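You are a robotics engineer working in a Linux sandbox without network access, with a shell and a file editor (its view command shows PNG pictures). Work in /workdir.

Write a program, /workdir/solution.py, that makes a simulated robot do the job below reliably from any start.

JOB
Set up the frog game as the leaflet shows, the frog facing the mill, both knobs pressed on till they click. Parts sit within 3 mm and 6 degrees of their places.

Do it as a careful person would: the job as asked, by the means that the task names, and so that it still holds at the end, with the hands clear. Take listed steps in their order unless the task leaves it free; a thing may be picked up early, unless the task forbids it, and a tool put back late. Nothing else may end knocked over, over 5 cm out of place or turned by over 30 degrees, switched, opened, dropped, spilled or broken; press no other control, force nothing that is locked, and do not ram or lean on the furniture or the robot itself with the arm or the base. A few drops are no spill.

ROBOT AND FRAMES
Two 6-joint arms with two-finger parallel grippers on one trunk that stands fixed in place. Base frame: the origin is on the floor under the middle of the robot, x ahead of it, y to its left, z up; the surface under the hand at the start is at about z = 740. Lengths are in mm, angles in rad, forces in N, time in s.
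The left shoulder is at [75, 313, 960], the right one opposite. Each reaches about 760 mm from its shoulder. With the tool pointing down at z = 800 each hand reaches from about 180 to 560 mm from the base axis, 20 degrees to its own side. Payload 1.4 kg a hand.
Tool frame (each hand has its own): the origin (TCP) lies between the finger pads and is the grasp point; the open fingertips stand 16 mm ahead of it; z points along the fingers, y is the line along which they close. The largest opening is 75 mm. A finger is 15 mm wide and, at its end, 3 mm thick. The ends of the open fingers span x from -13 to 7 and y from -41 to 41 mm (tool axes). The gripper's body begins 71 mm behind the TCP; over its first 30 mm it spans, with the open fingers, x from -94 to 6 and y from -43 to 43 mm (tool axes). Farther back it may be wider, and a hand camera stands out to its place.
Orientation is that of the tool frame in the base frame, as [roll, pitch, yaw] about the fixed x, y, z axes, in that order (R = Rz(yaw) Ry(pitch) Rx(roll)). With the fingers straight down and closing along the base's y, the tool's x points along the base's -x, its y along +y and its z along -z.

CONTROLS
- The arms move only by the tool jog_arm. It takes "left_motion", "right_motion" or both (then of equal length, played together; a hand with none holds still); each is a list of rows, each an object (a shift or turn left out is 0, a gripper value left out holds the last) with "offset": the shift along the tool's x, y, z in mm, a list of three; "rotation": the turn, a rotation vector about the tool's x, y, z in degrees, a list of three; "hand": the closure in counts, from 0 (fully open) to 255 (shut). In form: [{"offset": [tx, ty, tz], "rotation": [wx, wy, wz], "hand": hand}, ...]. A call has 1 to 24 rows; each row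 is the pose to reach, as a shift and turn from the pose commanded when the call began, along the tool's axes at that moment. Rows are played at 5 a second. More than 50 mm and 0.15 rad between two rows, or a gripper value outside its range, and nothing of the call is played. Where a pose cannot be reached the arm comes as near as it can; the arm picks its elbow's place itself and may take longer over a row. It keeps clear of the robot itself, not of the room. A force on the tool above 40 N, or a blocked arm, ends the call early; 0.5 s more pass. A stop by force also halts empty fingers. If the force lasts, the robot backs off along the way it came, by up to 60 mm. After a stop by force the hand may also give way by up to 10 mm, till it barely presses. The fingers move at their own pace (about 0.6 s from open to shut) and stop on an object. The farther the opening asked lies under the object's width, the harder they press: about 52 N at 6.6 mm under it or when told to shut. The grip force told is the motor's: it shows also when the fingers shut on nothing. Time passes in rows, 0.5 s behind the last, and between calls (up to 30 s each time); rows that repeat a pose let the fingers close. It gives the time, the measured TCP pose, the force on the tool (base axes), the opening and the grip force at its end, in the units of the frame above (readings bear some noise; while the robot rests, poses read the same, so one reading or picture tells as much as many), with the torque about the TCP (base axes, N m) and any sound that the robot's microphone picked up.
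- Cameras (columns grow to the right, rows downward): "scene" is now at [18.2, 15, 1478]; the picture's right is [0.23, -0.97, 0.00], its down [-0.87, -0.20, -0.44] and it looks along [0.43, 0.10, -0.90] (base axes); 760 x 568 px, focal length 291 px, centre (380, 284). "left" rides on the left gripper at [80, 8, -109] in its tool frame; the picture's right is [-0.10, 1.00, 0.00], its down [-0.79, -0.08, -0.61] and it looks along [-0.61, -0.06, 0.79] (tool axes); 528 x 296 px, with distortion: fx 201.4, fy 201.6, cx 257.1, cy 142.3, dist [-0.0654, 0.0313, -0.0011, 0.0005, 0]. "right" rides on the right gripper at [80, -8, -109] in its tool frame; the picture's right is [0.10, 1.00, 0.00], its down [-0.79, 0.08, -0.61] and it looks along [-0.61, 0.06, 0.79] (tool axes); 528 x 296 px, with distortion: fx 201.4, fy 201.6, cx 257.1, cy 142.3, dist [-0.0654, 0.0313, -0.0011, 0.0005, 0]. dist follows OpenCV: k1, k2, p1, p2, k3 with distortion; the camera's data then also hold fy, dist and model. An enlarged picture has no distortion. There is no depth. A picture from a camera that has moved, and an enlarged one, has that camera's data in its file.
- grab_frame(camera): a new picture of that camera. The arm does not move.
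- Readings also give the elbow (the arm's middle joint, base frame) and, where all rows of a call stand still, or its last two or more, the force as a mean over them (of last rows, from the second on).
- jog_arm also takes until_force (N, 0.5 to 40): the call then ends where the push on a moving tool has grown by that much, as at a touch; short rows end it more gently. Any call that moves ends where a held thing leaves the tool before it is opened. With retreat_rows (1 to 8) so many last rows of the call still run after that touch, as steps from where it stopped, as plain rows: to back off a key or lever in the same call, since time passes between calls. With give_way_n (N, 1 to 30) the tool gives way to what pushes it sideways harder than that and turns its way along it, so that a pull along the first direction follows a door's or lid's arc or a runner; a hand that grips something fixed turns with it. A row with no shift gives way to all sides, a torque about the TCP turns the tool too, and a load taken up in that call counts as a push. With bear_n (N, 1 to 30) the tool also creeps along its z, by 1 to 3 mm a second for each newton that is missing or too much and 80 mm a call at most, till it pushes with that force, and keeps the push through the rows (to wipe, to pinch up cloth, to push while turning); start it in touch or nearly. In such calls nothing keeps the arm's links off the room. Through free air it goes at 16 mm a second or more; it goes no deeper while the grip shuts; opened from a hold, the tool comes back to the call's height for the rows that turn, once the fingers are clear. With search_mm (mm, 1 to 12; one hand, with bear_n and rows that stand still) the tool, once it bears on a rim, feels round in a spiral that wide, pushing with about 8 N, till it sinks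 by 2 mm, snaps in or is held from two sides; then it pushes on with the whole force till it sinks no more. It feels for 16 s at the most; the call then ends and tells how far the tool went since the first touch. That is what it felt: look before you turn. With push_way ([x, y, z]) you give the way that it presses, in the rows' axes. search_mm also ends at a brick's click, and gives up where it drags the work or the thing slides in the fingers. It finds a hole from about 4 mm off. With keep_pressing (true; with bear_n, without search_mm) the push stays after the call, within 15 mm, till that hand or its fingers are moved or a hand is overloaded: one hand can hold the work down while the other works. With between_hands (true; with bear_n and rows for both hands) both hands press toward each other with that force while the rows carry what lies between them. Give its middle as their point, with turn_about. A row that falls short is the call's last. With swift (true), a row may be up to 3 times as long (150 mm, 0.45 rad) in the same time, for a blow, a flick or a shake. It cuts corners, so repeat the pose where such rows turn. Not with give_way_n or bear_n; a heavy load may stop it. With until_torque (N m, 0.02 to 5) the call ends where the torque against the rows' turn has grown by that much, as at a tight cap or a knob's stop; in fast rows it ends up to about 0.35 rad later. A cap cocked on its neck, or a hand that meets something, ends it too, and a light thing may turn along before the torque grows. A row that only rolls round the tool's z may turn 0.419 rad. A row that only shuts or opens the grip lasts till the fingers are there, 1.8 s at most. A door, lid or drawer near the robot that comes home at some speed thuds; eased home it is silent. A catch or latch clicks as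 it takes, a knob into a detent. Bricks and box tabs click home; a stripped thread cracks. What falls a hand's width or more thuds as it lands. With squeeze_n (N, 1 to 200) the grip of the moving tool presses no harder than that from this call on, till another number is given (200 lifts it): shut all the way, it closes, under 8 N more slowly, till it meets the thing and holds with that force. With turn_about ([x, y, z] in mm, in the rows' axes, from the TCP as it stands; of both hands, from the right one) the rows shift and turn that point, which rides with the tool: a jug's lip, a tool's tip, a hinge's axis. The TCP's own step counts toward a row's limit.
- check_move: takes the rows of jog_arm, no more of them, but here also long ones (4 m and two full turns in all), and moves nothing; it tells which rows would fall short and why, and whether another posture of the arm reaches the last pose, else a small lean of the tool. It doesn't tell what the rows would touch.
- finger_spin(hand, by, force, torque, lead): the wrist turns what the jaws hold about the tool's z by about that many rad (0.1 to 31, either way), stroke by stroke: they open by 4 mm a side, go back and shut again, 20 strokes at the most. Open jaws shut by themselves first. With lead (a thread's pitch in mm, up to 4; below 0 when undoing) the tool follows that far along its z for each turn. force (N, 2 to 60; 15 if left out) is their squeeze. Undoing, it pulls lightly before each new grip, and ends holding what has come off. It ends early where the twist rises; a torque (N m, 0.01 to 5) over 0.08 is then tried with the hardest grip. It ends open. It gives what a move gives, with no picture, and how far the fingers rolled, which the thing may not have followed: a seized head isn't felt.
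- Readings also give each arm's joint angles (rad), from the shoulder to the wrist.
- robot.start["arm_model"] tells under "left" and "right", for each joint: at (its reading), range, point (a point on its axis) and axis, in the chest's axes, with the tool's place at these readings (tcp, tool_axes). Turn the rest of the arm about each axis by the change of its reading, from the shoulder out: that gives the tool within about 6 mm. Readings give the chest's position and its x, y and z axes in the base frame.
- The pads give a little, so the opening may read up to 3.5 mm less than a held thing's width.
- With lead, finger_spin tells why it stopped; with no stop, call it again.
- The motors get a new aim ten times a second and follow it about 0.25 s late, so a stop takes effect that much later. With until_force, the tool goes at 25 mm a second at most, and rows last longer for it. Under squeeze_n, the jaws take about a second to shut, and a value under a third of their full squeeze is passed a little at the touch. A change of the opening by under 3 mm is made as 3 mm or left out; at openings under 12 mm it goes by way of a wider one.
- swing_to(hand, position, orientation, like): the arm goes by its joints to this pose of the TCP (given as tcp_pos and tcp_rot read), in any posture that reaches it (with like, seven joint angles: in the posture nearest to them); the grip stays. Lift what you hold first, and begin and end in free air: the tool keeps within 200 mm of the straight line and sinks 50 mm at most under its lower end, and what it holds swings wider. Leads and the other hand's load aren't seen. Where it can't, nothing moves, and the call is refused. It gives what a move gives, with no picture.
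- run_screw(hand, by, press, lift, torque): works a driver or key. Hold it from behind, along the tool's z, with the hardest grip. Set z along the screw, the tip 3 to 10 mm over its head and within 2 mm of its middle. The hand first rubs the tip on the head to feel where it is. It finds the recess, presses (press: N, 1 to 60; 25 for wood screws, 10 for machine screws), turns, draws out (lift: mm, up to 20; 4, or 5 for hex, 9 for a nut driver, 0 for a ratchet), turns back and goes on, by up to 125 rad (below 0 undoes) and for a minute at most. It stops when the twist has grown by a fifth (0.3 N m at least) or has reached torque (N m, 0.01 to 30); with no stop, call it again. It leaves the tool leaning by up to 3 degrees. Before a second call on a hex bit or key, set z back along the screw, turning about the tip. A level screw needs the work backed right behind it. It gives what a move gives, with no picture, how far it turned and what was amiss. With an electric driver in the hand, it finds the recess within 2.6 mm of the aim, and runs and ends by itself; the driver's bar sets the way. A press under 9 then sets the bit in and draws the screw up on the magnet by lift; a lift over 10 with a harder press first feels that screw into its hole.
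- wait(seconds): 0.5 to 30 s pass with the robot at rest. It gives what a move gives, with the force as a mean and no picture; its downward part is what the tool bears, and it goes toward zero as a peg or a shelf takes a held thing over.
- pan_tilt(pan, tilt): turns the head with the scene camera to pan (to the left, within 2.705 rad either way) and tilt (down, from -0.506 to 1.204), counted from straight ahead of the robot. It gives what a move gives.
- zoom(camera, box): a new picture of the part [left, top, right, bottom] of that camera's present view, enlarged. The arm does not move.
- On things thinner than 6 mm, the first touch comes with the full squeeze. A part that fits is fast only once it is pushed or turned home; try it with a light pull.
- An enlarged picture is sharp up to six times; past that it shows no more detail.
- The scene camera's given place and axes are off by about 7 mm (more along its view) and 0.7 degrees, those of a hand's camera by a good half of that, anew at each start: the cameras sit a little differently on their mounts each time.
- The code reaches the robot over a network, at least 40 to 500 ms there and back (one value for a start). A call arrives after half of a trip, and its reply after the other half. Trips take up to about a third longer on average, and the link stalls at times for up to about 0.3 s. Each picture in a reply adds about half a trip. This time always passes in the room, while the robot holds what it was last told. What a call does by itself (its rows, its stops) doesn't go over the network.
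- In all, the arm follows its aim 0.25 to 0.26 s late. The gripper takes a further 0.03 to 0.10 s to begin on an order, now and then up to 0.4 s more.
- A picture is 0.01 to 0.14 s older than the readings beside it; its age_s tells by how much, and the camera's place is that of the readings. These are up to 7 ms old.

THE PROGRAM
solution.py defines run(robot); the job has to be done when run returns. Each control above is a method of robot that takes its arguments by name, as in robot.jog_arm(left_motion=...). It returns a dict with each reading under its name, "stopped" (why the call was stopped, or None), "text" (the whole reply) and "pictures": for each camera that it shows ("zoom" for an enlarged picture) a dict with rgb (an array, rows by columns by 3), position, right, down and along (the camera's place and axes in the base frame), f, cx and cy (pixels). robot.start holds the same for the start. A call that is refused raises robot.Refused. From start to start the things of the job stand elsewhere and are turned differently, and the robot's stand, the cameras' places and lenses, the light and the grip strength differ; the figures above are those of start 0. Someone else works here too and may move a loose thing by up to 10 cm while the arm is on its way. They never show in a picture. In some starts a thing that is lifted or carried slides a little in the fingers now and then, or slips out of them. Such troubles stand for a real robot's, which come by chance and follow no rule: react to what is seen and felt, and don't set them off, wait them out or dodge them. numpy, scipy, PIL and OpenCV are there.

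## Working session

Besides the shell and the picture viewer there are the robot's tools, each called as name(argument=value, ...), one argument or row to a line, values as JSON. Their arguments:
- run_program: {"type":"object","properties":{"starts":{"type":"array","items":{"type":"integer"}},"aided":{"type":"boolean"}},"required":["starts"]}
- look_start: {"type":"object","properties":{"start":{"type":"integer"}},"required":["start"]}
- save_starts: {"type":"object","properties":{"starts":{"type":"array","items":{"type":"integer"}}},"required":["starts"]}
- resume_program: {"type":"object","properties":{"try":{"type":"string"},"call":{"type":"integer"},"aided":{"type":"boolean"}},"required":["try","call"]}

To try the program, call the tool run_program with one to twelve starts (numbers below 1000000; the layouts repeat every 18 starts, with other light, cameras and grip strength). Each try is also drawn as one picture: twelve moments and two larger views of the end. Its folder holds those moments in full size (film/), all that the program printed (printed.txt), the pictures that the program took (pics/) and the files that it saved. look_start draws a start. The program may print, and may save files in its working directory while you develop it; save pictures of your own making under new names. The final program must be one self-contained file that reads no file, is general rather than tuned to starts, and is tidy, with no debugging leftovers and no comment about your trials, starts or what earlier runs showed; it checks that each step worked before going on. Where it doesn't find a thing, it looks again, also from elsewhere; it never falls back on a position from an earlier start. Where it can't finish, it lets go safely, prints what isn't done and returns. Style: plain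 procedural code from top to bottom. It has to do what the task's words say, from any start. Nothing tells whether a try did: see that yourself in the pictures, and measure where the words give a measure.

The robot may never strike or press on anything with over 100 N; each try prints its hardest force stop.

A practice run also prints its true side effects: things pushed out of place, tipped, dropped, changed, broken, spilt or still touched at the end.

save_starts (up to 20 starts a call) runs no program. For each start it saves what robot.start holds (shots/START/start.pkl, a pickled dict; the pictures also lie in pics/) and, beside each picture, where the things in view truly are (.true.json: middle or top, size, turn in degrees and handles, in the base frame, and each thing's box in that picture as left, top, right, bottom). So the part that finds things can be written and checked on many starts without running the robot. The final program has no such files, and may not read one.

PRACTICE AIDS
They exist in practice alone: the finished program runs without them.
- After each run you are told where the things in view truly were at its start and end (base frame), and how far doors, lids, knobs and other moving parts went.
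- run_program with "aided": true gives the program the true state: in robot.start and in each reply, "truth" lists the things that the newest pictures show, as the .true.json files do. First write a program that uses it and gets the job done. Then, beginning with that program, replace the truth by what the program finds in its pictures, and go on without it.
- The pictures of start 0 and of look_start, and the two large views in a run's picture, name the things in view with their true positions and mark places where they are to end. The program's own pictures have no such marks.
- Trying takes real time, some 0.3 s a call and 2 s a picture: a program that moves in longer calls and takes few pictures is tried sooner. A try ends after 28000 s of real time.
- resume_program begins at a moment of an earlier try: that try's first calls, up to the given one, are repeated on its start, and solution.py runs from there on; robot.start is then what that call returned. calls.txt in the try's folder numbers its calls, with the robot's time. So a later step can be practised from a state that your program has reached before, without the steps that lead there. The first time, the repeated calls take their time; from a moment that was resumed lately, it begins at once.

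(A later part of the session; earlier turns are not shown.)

View /workdir/dev/m.png

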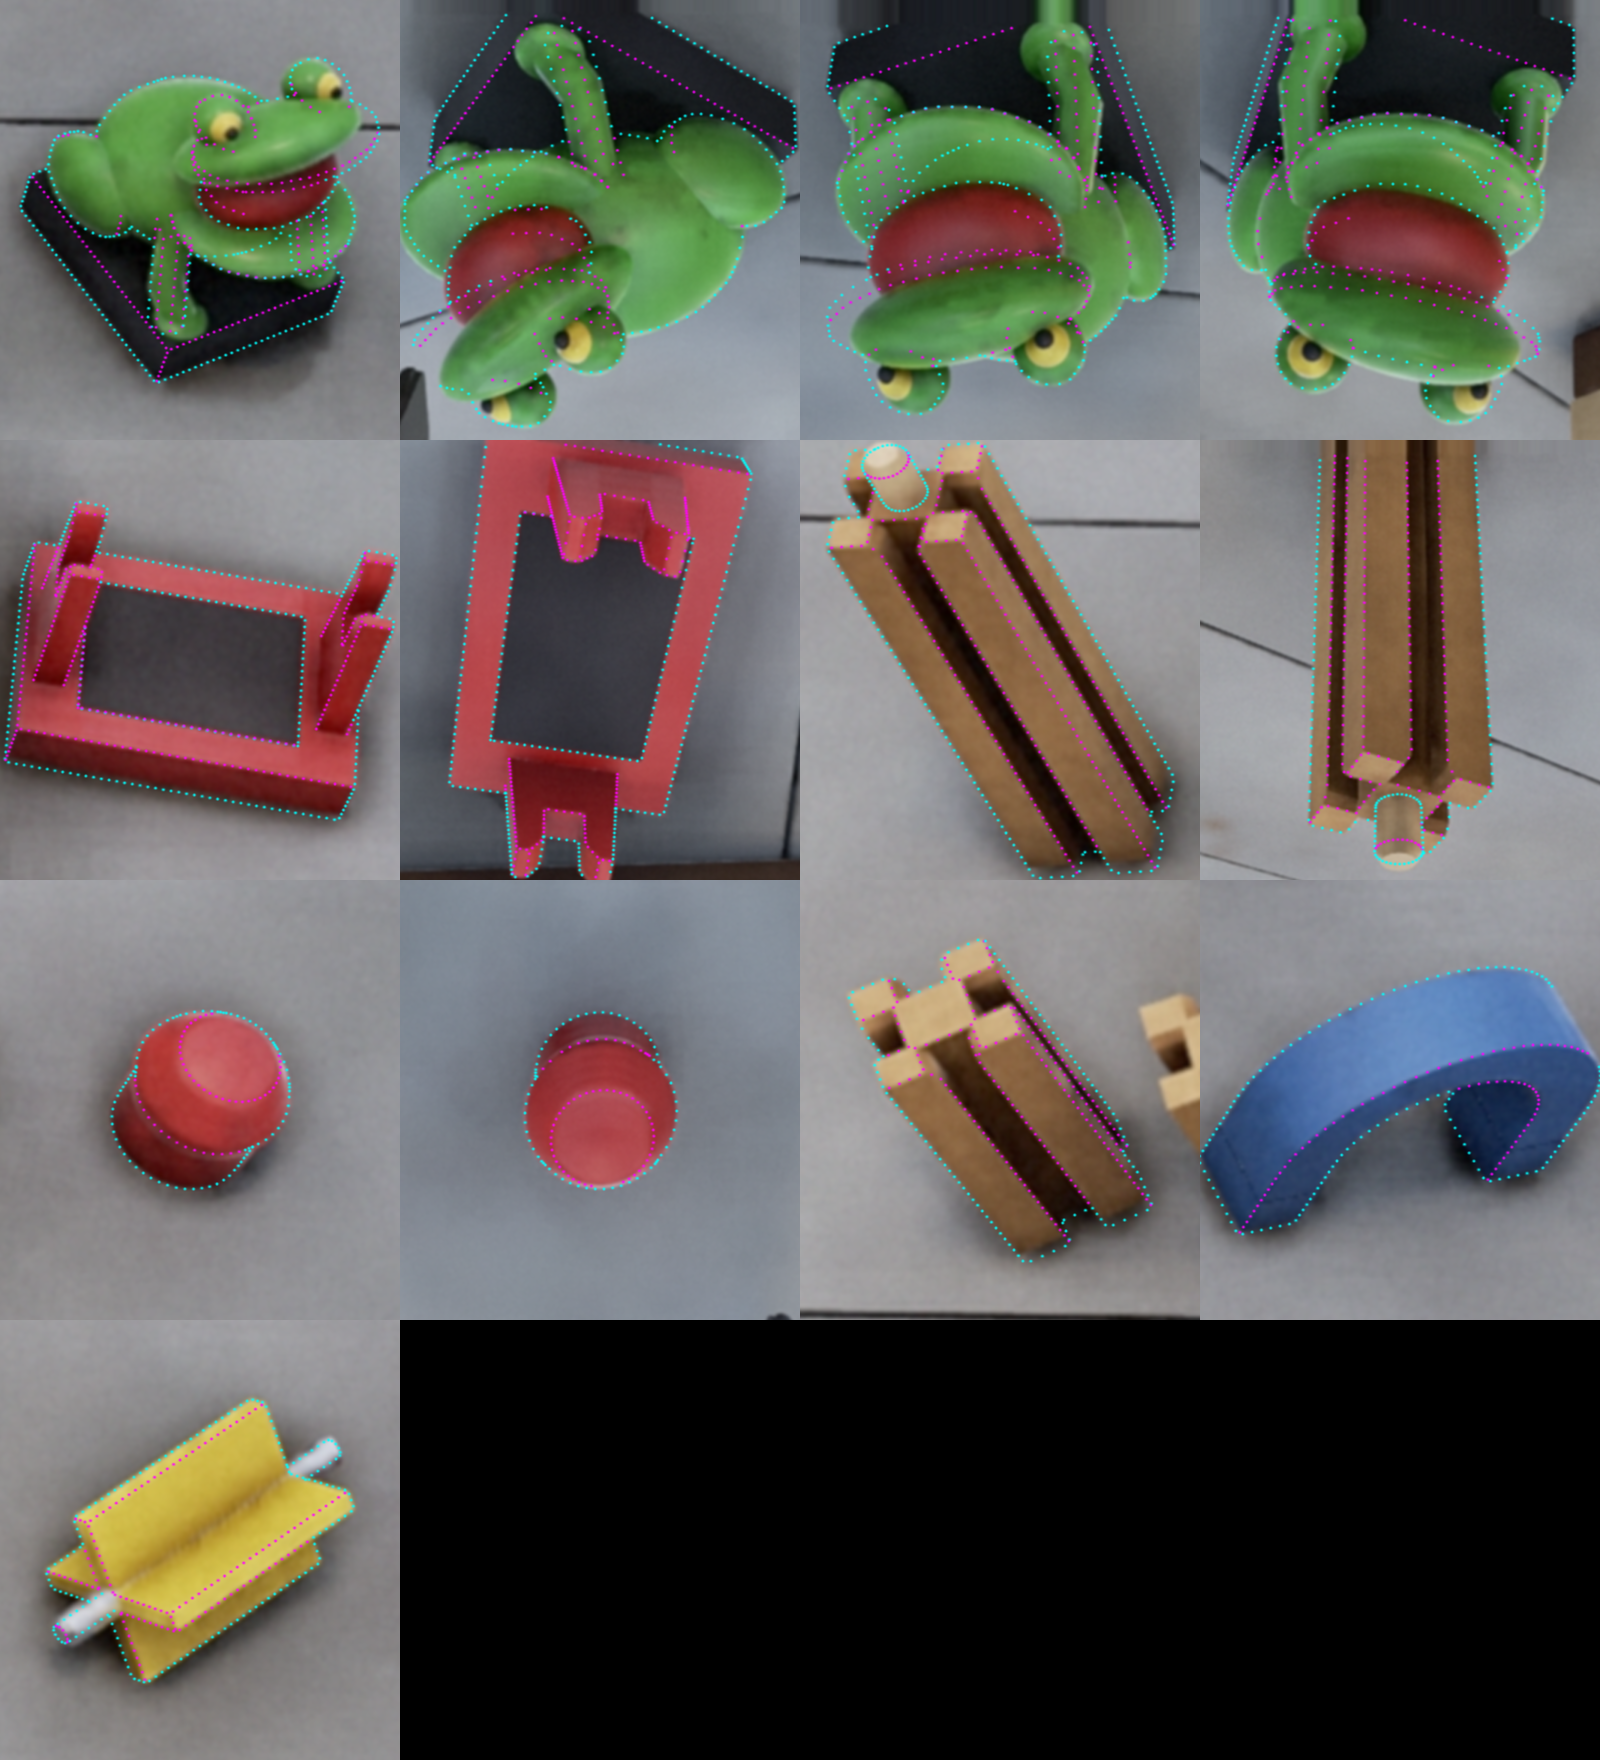

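```bash
cd /workdir; ls; ls src dev runs; cat src/a_geo.py src/b_parts.py
```

```text
dev
pics
runs
shots
solution.py
src
start0
dev:
b0.py
cal.pkl
cal1.py
e1.py
e2.py
e3.py
errs.pkl
g0.py
g1.py
g2.py
g3.py
g4.py
g5.py
k0.py
k1.py
kin.py
lib.py
m.png
mont.py
mv0.py
sf.py
v0.py
v1.py

runs:
002_start1
003_start1
004_start1
005_start1
006_start1
006_start2
006_start3
007_start1
008_start1

src:
a_geo.py
b_parts.py
c_vis.py
d_kin.py
import cv2
import numpy as np
from scipy.spatial import ConvexHull
from scipy.spatial.transform import Rotation

# ---------------------------------------------------------------- poses (4 x 4, mm)

UP = np.array([0.0, 0.0, 1.0])


def pose(position=(0, 0, 0), rotation=None):
    result = np.eye(4)
    result[:3, 3] = position
    if rotation is not None:
        result[:3, :3] = rotation
    return result


def turn(vector):
    return cv2.Rodrigues(np.array(vector, float))[0]


def turn_vector(rotation):
    return Rotation.from_matrix(rotation[:3, :3]).as_rotvec()


def rot_x(angle):
    return turn((angle, 0, 0))


def rot_y(angle):
    return turn((0, angle, 0))


def rot_z(angle):
    return turn((0, 0, angle))


def inverse(frame):
    return pose(-frame[:3, :3].T @ frame[:3, 3], frame[:3, :3].T)


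def apply(frame, points):
    return np.asarray(points, float) @ frame[:3, :3].T + frame[:3, 3]


def motion(twist, pivot):
    """The rigid motion that turns by twist[3:] about the pivot and shifts by twist[:3]."""
    rotation = turn(twist[3:])
    return pose(pivot + np.asarray(twist[:3]) - rotation @ pivot, rotation)


def shifted(frame, shift):
    return pose(shift) @ frame


def unit(vector):
    return vector / (np.linalg.norm(vector, axis=-1, keepdims=True) + 1e-12)


def heading(frame):
    return np.arctan2(frame[1, 0], frame[0, 0])


def wrapped(angle, period=2 * np.pi):
    return (angle + period / 2) % period - period / 2


# ---------------------------------------------------------------- solids: unions of convex pieces

def box(xs, ys, zs):
    return np.array([(x, y, z) for x in xs for y in ys for z in zs], float)


def prism(outline, axis, ends):
    """A convex outline drawn out along the axis (0, 1 or 2)."""
    return np.vstack([np.insert(np.array(outline, float), axis, end, axis=1) for end in ends])


def lathe(profile, axis=2, sides=24):
    """A convex body of revolution from (radius, height) pairs."""
    angles = (np.arange(sides) + 0.5) * 2 * np.pi / sides
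    ring = np.c_[np.cos(angles), np.sin(angles)]
    return np.vstack([prism(ring * radius, axis, [height]) for radius, height in profile])


def ellipsoid(centre, radii, pitch=0.0, sides=14):
    latitudes = np.linspace(-1.35, 1.35, sides // 2)
    ball = lathe(np.c_[np.cos(latitudes), np.sin(latitudes)], sides=sides) * (1 + 3 / sides ** 2)
    return apply(pose(centre, rot_y(pitch)), ball * radii)


def mirrored(piece, axis=1):
    return [piece, piece * np.where(np.arange(3) == axis, -1, 1)]


def face_planes(hull):
    _, first = np.unique(np.round(hull.equations * [50, 50, 50, 5]) + 0.0, axis=0, return_index=True)
    return hull.equations[first]


def depth_in(shape, points):
    """How far each point lies inside the solid; below zero, about how far outside."""
    planes = shape["planes"]
    outside = np.maximum.reduceat(points @ planes[:, :3].T + planes[:, 3], shape["starts"], axis=1)
    return -outside.min(axis=1)


def solid(pieces, spacing=2.0, colour="dark"):
    """Planes for hiding and touching, edge samples for fitting, and skin samples for colour and clearance."""
    hulls = [ConvexHull(piece) for piece in pieces]
    planes = [face_planes(hull) for hull in hulls]
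    corners = np.vstack([hull.points[hull.vertices] for hull in hulls])
    shape = {"planes": np.vstack(planes), "starts": np.cumsum([0] + [len(p) for p in planes[:-1]]),
             "corners": corners, "middle": (corners.min(0) + corners.max(0)) / 2, "colour": colour}
    shape["radius"] = np.linalg.norm(corners - shape["middle"], axis=1).max()
    edges, skin = [], []
    dice = np.random.default_rng(0)
    for hull in hulls:
        for i, (triangle, neighbours) in enumerate(zip(hull.simplices, hull.neighbors)):
            normal, ends = hull.equations[i, :3], hull.points[triangle]
            area = np.linalg.norm(np.cross(ends[1] - ends[0], ends[2] - ends[0])) / 2
            for weights in dice.dirichlet([1, 1, 1], int(area / (2.5 * spacing) ** 2 + dice.random())):
                skin.append(np.r_[weights @ ends, normal])
            for k, j in enumerate(neighbours):
                other = hull.equations[j, :3]
                if j > i and normal @ other < 0.9995:
                    a, b = np.delete(ends, k, axis=0)
                    count = max(1, int(round(np.linalg.norm(b - a) / spacing)))
                    edges += [np.r_[a + (b - a) * (n + 0.5) / count, unit(b - a), normal, other] for n in range(count)]
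    edges, skin = np.array(edges), np.array(skin)
    point, one, two = edges[:, :3], edges[:, 6:9], edges[:, 9:]
    facing = np.sum(one * two, axis=1, keepdims=True)
    seam = np.zeros(len(edges), bool)
    for a, b in ((one, two), (two, one)):
        seam |= depth_in(shape, point + 0.2 * a + 0.1 * unit(facing * a - b)) > 0
    shape["edges"] = edges[~seam]
    shape["skin"] = skin[depth_in(shape, skin[:, :3] + 0.2 * skin[:, 3:]) < 0]
    return shape


def hidden(points, eye, bodies, shrink=0.12):
    """Which points the bodies, a list of (shape, pose), hide from the eye."""
    result = np.zeros(len(points), bool)
    rays = points - eye
    lengths = np.sum(rays * rays, axis=1)
    for shape, frame in bodies:
        middle = apply(frame, shape["middle"]) - eye
        nearest = np.clip(rays @ middle / lengths, 0, 1)[:, None] * rays
        near = np.flatnonzero(~result & (np.linalg.norm(nearest - middle, axis=1) < shape["radius"] + 3))
        if len(near):
            planes = shape["planes"]
            room = -(planes[:, :3] @ apply(inverse(frame), eye) + planes[:, 3] + shrink)
            rate = rays[near] @ frame[:3, :3] @ planes[:, :3].T
            rate[np.abs(rate) < 1e-9] = 1e-9
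            crossing = room / rate
            enter = np.maximum.reduceat(np.where(rate < 0, crossing, 0), shape["starts"], axis=1)
            leave = np.minimum.reduceat(np.where(rate > 0, crossing, 1), shape["starts"], axis=1)
            result[near] = (np.maximum(enter, 0) < np.minimum(leave, 1)).any(axis=1)
    return result

# ---------------------------------------------------------------- the game's parts

BOARD_HEIGHT = 34.0
BOARD_HALF = (122.0, 162.0)
POST_SOCKETS = [(x, y) for x in (102.0, -102.0) for y in (142.0, -142.0)]


def board_shape():
    """The board, its origin in the middle of its top, x toward its back. Its edges are the rims of that top."""
    shape = solid([box((-BOARD_HALF[0], BOARD_HALF[0]), (-BOARD_HALF[1], BOARD_HALF[1]), (-BOARD_HEIGHT, 0))], 6)
    square = np.array([(1, 1), (-1, 1), (-1, -1), (1, -1)])
    angles = np.arange(24) * np.pi / 12
    rims = [(square * BOARD_HALF)[::-1], square * (26.7, 22.7) + (44, 0), square * (22.7, 32.7) + (-58, 0)]
    rims += [square * 12.6 + centre for centre in POST_SOCKETS]
    rims += [square * (9.7, 6.7) + (-40, y) for y in (-112, -60, 60, 112)]
    rims += [np.c_[np.cos(angles), np.sin(angles)] * radius + (x, y) for x, radius in ((45, 19.2), (-40, 17.2)) for y in (-86, 86)]
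    edges = []
    for rim in rims:
        for a, b in zip(rim, np.roll(rim, -1, axis=0)):
            length, along = np.linalg.norm(b - a), unit(b - a)
            count = max(1, int(length / (6 if length > 100 else 2.5)))
            edges += [np.r_[a + (b - a) * (n + 0.5) / count, 0, along, 0, UP, -along[1], along[0], 0] for n in range(count)]
    shape.update(edges=np.array(edges), rim=True, colour="pale")
    return shape


BOARD = board_shape()
```

```bash
cd /workdir; cat src/c_vis.py src/d_kin.py
```

```text
# ---------------------------------------------------------------- pictures and fitting

def view_of(picture):
    axes = np.column_stack([picture["right"], picture["down"], picture["along"]])
    left, _, right = np.linalg.svd(axes)
    rgb = cv2.GaussianBlur(np.asarray(picture["rgb"], np.float32) / 255, (0, 0), 0.7)
    return {"rgb": rgb, "pose": pose(picture["position"], left @ right), "f": picture["f"],
            "centre": np.array([picture["cx"], picture["cy"]]) - 0.5, "size": np.array(rgb.shape[1::-1]), "maps": {}}


def project(view, points):
    local = (np.asarray(points, float) - view["pose"][:3, 3]) @ view["pose"][:3, :3]
    depth = np.maximum(local[..., 2:], 1.0)
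    return view["centre"] + view["f"] * local[..., :2] / depth, local[..., 2]


def in_picture(view, points, margin=3):
    pixels, depth = project(view, points)
    return (depth > 15) & (pixels > margin).all(axis=-1) & (pixels < view["size"] - 1 - margin).all(axis=-1)


def on_level(view, pixels, height):
    """Where the rays through these pixels meet a level plane."""
    flat = (np.asarray(pixels, float) - view["centre"]) / view["f"]
    rays = np.concatenate([flat, np.ones(flat.shape[:-1] + (1,))], axis=-1) @ view["pose"][:3, :3].T
    eye = view["pose"][:3, 3]
    return eye + rays * (height - eye[2]) / np.minimum(rays[..., 2:], -1e-3)


def sample(image, pixels):
    grid = np.asarray(pixels, np.float32).reshape(-1, pixels.shape[-2], 2)
    values = cv2.remap(image, grid, None, cv2.INTER_LINEAR, borderMode=cv2.BORDER_REPLICATE)
    return values.reshape(pixels.shape[:-1] + image.shape[2:])


def ramp(value, low, high):
    return np.clip((value - low) / (high - low), 0, 1)


def likeness(view, colour):
    """How much each pixel looks like a colour, from 0 to 1."""
    if colour not in view["maps"]:
        r, g, b = np.moveaxis(view["rgb"], 2, 0)
        top = np.maximum(np.maximum(r, g), b) + 0.04
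        if colour == "red":
            value = ramp((r - np.maximum(g, b)) / top, 0.25, 0.5) * ramp(np.abs(g - b) / top, 0.24, 0.14)
        elif colour == "green":
            value = ramp((g - np.maximum(r, b)) / top, 0.06, 0.2)
        elif colour == "blue":
            value = ramp((b - r) / top, 0.25, 0.5) * ramp((b - g) / top, 0.08, 0.2)
        elif colour == "yellow":
            value = ramp((g - b) / top, 0.33, 0.52) * ramp(g / (r + 0.02), 0.62, 0.74) * ramp((r - g) / top, -0.1, -0.02)
        elif colour == "brown":
            value = ramp((r - b) / top, 0.25, 0.45) * ramp((r - g) / top, 0.1, 0.2) * ramp((g - b) / top, 0.03, 0.12)
        elif colour == "pale":
            value = ramp((r - b) / top, 0.03, 0.13) * ramp(r, 0.3, 0.75)
        else:
            value = ramp(top, 0.42, 0.16)
        view["maps"][colour] = value.astype(np.float32)
    return view["maps"][colour]


def seen_edges(view, bodies, index, others, most=400):
    """One body's visible edge samples: points, outward normals in the picture, and whether each is on the outline."""
    shape, frame = bodies[index]
    edges, eye = shape["edges"], view["pose"][:3, 3]
    sight = unit(apply(inverse(frame), eye) - edges[:, :3])
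    one, two = np.sum(edges[:, 6:9] * sight, axis=1), np.sum(edges[:, 9:] * sight, axis=1)
    sharp = np.sum(edges[:, 6:9] * edges[:, 9:], axis=1) < 0.75
    outline = one * two < 0
    if "rim" in shape:
        keep, outline = one > 0.05, np.ones(len(edges), bool)
    else:
        keep = outline | (sharp & (np.minimum(one, two) > 0.08))
    points = apply(frame, edges[:, :3])
    keep = np.flatnonzero(keep & in_picture(view, points))
    keep = keep[::1 + len(keep) // (2 * most)]
    points, edges, outline = points[keep], edges[keep], outline[keep]
    pixels, depth = project(view, points)
    along = project(view, points + 0.1 * edges[:, 3:6] @ frame[:3, :3].T)[0] - pixels
    normals = unit(along[:, ::-1] * [1, -1])
    outward = edges[:, 9:] if "rim" in shape else edges[:, 6:9] + edges[:, 9:]
    normals *= np.sign(np.sum(normals * (project(view, points + 0.1 * outward @ frame[:3, :3].T)[0] - pixels), axis=1))[:, None]
    keep = np.linalg.norm(along, axis=1) * depth / view["f"] > 0.025
    keep &= ~hidden(points, eye, others, shrink=-0.7)
    keep &= ~hidden(points, eye, [body for body in bodies if "rim" not in body[0]])
    if "rim" not in shape:
        beyond = points + (normals @ view["pose"][:3, :2].T) * 0.8
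        outline &= ~hidden(beyond + unit(beyond - eye) * 300, eye, [(shape, frame)])
    keep = np.flatnonzero(keep)
    keep = keep[np.linspace(0, len(keep) - 1, min(most, len(keep))).astype(int)]
    return points[keep], normals[keep], outline[keep]


def pixel_rates(view, points, pivot):
    """How the points' pixels change with a twist about the pivot: (points, 2, 6)."""
    axes = view["pose"][:3, :3]
    local = (points - view["pose"][:3, 3]) @ axes
    shift = view["f"] / local[:, 2, None, None] * (axes.T[None, :2] - local[:, :2, None] / local[:, 2, None, None] * axes[:, 2])
    return np.concatenate([shift, np.cross((points - pivot)[:, None], shift)], axis=2)


def slope_maps(view, colour, blur):
    """Per pixel at this blur: the slope of the colour's likeness, and how edges run (twice their normal's angle)."""
    key = (colour, blur)
    if key not in view["maps"]:
        if "runs" not in view["maps"]:
            level = view["rgb"].mean(axis=2) + 0.12
            dx, dy = (cv2.Sobel(view["rgb"], -1, *order, scale=1 / 8) / level[..., None] for order in ((1, 0), (0, 1)))
            runs = np.dstack([np.sum(dx * dx - dy * dy, axis=2), np.sum(2 * dx * dy, axis=2)])
            view["maps"]["runs"] = runs / (np.linalg.norm(runs, axis=2, keepdims=True) + 0.006)
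        soft = cv2.GaussianBlur(likeness(view, colour), (0, 0), blur)
        slope = np.dstack([cv2.Sobel(soft, -1, *order, scale=-2.5 * blur / 8) for order in ((1, 0), (0, 1))])
        view["maps"][key] = np.dstack([slope, cv2.GaussianBlur(view["maps"]["runs"], (0, 0), blur) * (0.3 + 0.12 * blur)])
    return view["maps"][key]


def rough_fit(views, bodies, spread, pivot):
    """Annealed random search for the twist that lays the bodies' edges on the pictures' edges."""
    dice = np.random.default_rng(1)
    terms = []
    for view, others in views:
        for index, (shape, _) in enumerate(bodies):
            points, normals, outline = seen_edges(view, bodies, index, others, 160)
            if len(points) > 3:
                doubled = np.c_[normals[:, 0] ** 2 - normals[:, 1] ** 2, 2 * normals[:, 0] * normals[:, 1]]
                terms.append((view, shape["colour"], points, np.c_[normals * outline[:, None], doubled].astype(np.float32)))
    if not terms:
        return np.zeros(6)
    reach = max(np.sqrt(np.mean(np.sum((pixel_rates(t[0], t[2], pivot) @ spread) ** 2, axis=(1, 2)))) for t in terms)
    blurs = [b for b in (12.0, 8.0, 5.0, 3.0, 2.0) if b < reach / 2.2] + [1.3]
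    trials = dice.normal(size=(1500, 6)) * dice.uniform(0.2, 1.3, (1500, 1))
    for blur in blurs:
        for step in (1.0, 0.45):
            twists = trials @ spread.T
            rotations = Rotation.from_rotvec(twists[:, 3:]).as_matrix()
            score = 0
            for view, colour, points, directions in terms:
                moved = (points - pivot) @ rotations.transpose(0, 2, 1) + (pivot + twists[:, None, :3])
                values = sample(slope_maps(view, colour, blur), project(view, moved)[0])
                score = score + np.einsum("tpk,pk->t", values, directions)
            score = score / sum(len(t[2]) for t in terms) - 0.004 * np.sum(trials ** 2, axis=1)
            best = trials[np.argsort(-score)[:25]]
            # New trials scatter widely in the directions that hardly move the pixels.
            rates = np.vstack([(pixel_rates(t[0], t[2], pivot) @ spread).reshape(-1, 6) for t in terms])
            scatter = np.linalg.cholesky(np.linalg.inv(rates.T @ rates / len(rates) / (0.5 * step * blur) ** 2 + 4 * np.eye(6)))
            trials = np.vstack([best, np.repeat(best, 16, axis=0) + dice.normal(size=(400, 6)) @ scatter.T])
    return spread @ best[0]


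def edge_offsets(view, shape, pixels, normals, outline, reach):
    """Along each normal, the three strongest edges: their offsets in pixels and their strengths."""
    steps = np.arange(-reach - 1, reach + 1.01, 0.5)
    line = pixels[:, None] + steps[:, None] * normals[:, None]
    along = (normals[:, ::-1] * [1, -1])[:, None]
    colours = sum(sample(view["rgb"], line + k * along) for k in (-1.5, 0, 1.5)) / 3
    change = colours[:, 2:] - colours[:, :-2]
    size = np.linalg.norm(change, axis=2)
    contrast = size / (colours[:, 1:-1].mean(axis=2) + 0.12)
    strength = contrast ** 2 / (contrast ** 2 + 0.06 ** 2)
    like = likeness(view, shape["colour"])
    fall = sample(like, line - 2 * normals[:, None]) - sample(like, line + 2 * normals[:, None])
    strength *= np.where(outline[:, None], np.clip(0.45 + 1.2 * fall[:, 1:-1], 0.05, 1), 0.7)
    before, here, after = size[:, :-2], size[:, 1:-1], size[:, 2:]
    strength = strength[:, 1:-1] * ((here > before) & (here >= after))
    offsets = steps[2:-2] + 0.25 * np.clip((before - after) / np.minimum(before + after - 2 * here, -1e-9), -1, 1)
    order = np.argsort(-strength, axis=1)[:, :3]
    return np.take_along_axis(offsets, order, 1), np.take_along_axis(strength, order, 1)


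def fit(views, bodies, spread, pivot, rough=True):
    """Moves the bodies together till their edges lie on those of the views, a list of (view, bodies in the way).

    spread (6 x 6) turns unit noise into the twists about the pivot that are to be expected.
    Returns the motion, the share of edge samples that found their edge, and the twist's covariance.
    """
    twist = rough_fit(views, bodies, spread, pivot) if rough else np.zeros(6)
    prior = np.linalg.inv(spread @ spread.T)
    share, knowledge = 0.0, prior
    for reach, widths in ((5, (2.5, 1.8, 1.3)), (3, (1.2, 0.9, 0.7)), (3, (0.7, 0.6, 0.6))):
        moved = [(shape, motion(twist, pivot) @ frame) for shape, frame in bodies]
        rates, offsets, strengths, weights = [], [], [], []
        for view, others in views:
            for index, (shape, _) in enumerate(moved):
                points, normals, outline = seen_edges(view, moved, index, others)
                if len(points):
                    found = edge_offsets(view, shape, project(view, points)[0], normals, outline, reach)
                    rates.append(np.einsum("pk,pkj->pj", normals, pixel_rates(view, points, pivot + twist[:3])))
                    offsets.append(found[0])
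                    strengths.append(found[1])
                    weights.append(np.full(len(points), min(1.0, 60 / len(points))))
        if sum(map(len, rates)) < 12:
            return np.eye(4), 0.0, np.linalg.inv(prior)
        rates, offsets, strengths, weights = map(np.concatenate, (rates, offsets, strengths, weights))
        change = np.zeros(6)
        for width in np.repeat(widths, 2):
            misses = offsets - (rates @ change)[:, None]
            belief = strengths * np.exp(-0.5 * (misses / width) ** 2)
            belief /= belief.sum(axis=1, keepdims=True) + 0.12
            weight = weights / min(width, 1.0) ** 2
            knowledge = prior + rates.T @ (rates * (weight * belief.sum(axis=1))[:, None])
            change = np.linalg.solve(knowledge, rates.T @ (weight * np.sum(belief * offsets, axis=1)) - prior @ twist)
        twist = np.r_[twist[:3] + change[:3], turn_vector(turn(change[3:]) @ turn(twist[3:]))]
        misses = offsets - (rates @ change)[:, None]
        share = np.mean(np.max(np.minimum(2.5 * strengths, 1) * np.exp(-0.5 * (misses / 0.9) ** 2), axis=1))
    return motion(twist, pivot), share, np.linalg.inv(knowledge)


def spread_of(shift, degrees, frame=None):
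    """Expected shifts and turns along a frame's axes (those of the base if there is none)."""
    axes = np.eye(3) if frame is None else frame[:3, :3]
    return np.kron(np.eye(2), axes) * np.r_[np.ones(3) * shift, np.ones(3) * np.radians(degrees)]

# ---------------------------------------------------------------- the arms' geometry

SIDES = {"left": 1.0, "right": -1.0}
UPPER_ARM, FOREARM, FOREARM_BEND = 264.0, np.hypot(245, 60), np.arctan2(60, 245)
WRIST_LINK, TOOL_LENGTH, TOOL_OFFSET = 74.0, 166.3, 44.0
JOINT_LOW = np.array([-2.58, -1.535, 0.035, -1.535, -1.535, -2.059])
JOINT_HIGH = np.array([2.58, 2.059, 3.054, 1.535, 1.535, 2.059])
LEVEL_TOOL = np.array([[0, 0, 1.0], [0, 1, 0], [-1, 0, 0]])
# An arm's errors: 6 joint offsets, the flex of 4 joints under gravity, and twists of its foot and of its camera's mount.
ERROR_MEAN = np.r_[np.zeros(6), -0.001, -0.003, -0.004, -0.018, 0, 0, 0, 0, -0.016, 0, np.zeros(6)]
ERROR_SIZE = np.r_[0.008, 0.012, 0.016, 0.035, 0.02, 0.016, 0.0015, 0.002, 0.0025, 0.009,
                   12, 7, 4, 0.005, 0.006, 0.012, 2.5, 2.5, 2.5, 0.007, 0.007, 0.007]


def shoulder(hand):
    return np.array([60.0, 300.0 * SIDES[hand], 960.0])


def joints_for(hand, tool):
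    """Joint angles for a tool pose, and the slack to the nearest limit of reach or joint (about mm)."""
    wrist = tool[:3, 3] - TOOL_LENGTH * tool[:3, 2] - TOOL_OFFSET * tool[:3, 0] - shoulder(hand)
    pan = np.arctan2(wrist[1], wrist[0])
    rest = rot_z(-pan) @ tool[:3, :3] @ LEVEL_TOOL.T
    pitch = np.arctan2(-rest[2, 0], rest[0, 0])
    out = np.hypot(wrist[0], wrist[1]) - 20 - WRIST_LINK * np.cos(pitch)
    up = wrist[2] + WRIST_LINK * np.sin(pitch)
    span = np.hypot(out, up)
    bend = np.arccos(np.clip((span ** 2 - UPPER_ARM ** 2 - FOREARM ** 2) / (2 * UPPER_ARM * FOREARM), -1, 1))
    lift = np.arctan2(out, up) - np.arctan2(FOREARM * np.sin(bend), UPPER_ARM + FOREARM * np.cos(bend))
    elbow = bend + FOREARM_BEND
    joints = np.array([pan, lift, elbow, pitch + np.pi / 2 - lift - elbow,
                       np.arcsin(np.clip(rest[1, 0], -1, 1)), np.arctan2(-rest[1, 2], rest[1, 1])])
    return joints, min(UPPER_ARM + FOREARM - span, 150 * np.minimum(joints - JOINT_LOW, JOINT_HIGH - joints).min())


def arm_chain(hand, joints):
    """The places of the shoulder, elbow, and both wrist joints, and the tool's pose."""
    pan, lift, elbow, pitch, yaw, roll = joints
    slopes = np.array([np.pi / 2, lift, lift + elbow - FOREARM_BEND, lift + elbow + pitch])
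    links = np.c_[np.sin(slopes) * np.cos(pan), np.sin(slopes) * np.sin(pan), np.cos(slopes)]
    points = shoulder(hand) + np.cumsum(links * np.array([[20], [UPPER_ARM], [FOREARM], [WRIST_LINK]]), axis=0)
    axes = rot_z(pan) @ rot_y(slopes[3] - np.pi / 2) @ rot_z(yaw) @ rot_x(roll) @ LEVEL_TOOL
    return points, pose(points[3] + TOOL_LENGTH * axes[:, 2] + TOOL_OFFSET * axes[:, 0], axes)


def joint_rates(hand, joints):
    """The tool's twist for each joint's turn (6 x 6), with the joints' axes and a point on each."""
    points, tool = arm_chain(hand, joints)
    across = rot_z(joints[0])[:, 1]
    axes = np.array([UP, across, across, across, np.cross(unit(points[3] - points[2]), across), tool[:3, 2]])
    on_axes = np.vstack([shoulder(hand), points, points[3]])
    return np.vstack([np.cross(axes, tool[:3, 3] - on_axes).T, axes.T]), axes, on_axes


def gravity_torques(hand, joints):
    """The torque (N m) that holds the arm's weight at the four joints from the shoulder to the wrist."""
    _, axes, points = joint_rates(hand, joints)
    weights = [(1.4, (points[1] + points[2]) / 2), (1.0, (points[2] + points[3]) / 2),
               (0.45, (points[3] + points[4]) / 2), (1.1, points[4] + 45 * axes[5])]
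    return np.array([sum(0.00981 * mass * np.cross(axes[k + 1], place - points[k + 1])[2] for mass, place in weights[k:])
                     for k in range(4)])


def erring(hand, read):
    """A function that gives, for a set of errors, the tool's true pose at this reading."""
    joints = joints_for(hand, read)[0]
    torques = np.r_[0, gravity_torques(hand, joints), 0]
    beyond = inverse(arm_chain(hand, joints)[1]) @ read

    def true_pose(errors):
        tool = arm_chain(hand, joints + errors[:6] + np.r_[0, errors[6:10], 0] * torques)[1]
        return motion(errors[10:16], shoulder(hand)) @ tool @ beyond
    return true_pose


def twist_between(start, end):
    """The twist about the start's origin that takes one pose to the other."""
    return np.r_[end[:3, 3] - start[:3, 3], turn_vector(end[:3, :3] @ start[:3, :3].T)]


def upright_tool(position, yaw, lean):
    """The tool with its closing line level, heading along yaw, its fingers leaning forward from straight down."""
    return pose(position, rot_z(yaw) @ rot_y(-lean) @ np.diag([-1.0, 1.0, -1.0]))


def finger_shape(side):
    """A finger in the tool's axes with the jaws shut; each cut is (z, back x, inner y, outer y)."""
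    cuts = [(16, -3.5, 0, 3), (-10, -27, 0.9, 8), (-36, -50, 1.8, 17.5), (-55, -90, 2.5, 24.5), (-70, -92, 3, 25)]
    slices = [box((back, 7), (side * inner, side * outer), [z]) for z, back, inner, outer in cuts]
    return solid([np.vstack(pair) for pair in zip(slices, slices[1:])], 1.5)


FINGERS = {side: finger_shape(side) for side in (1, -1)}
HAND_BODY = solid([box((-96, 8), (-45, 45), (-94, -68)), lathe([(30, -94), (30, -170)], sides=8) + (-TOOL_OFFSET, 0, 0),
                   box((-94, -70), (-16, 16), (-114, -94))], 4)
HAND_CAMERAS = {hand: solid([box((-20, 80), (4 * side, 12 * side), (-130, -120)),
                             apply(pose((88, 8 * side, -121), rot_y(-0.66)), box((-12, 12), (-13, 13), (-12, 12)))], 2.5)
                for hand, side in SIDES.items()}
LENS = np.array([80.0, 0.0, -109.0])


def fingers_at(tool, opening):
    return [(shape, tool @ pose((0, side * opening / 2, 0))) for side, shape in FINGERS.items()]
```

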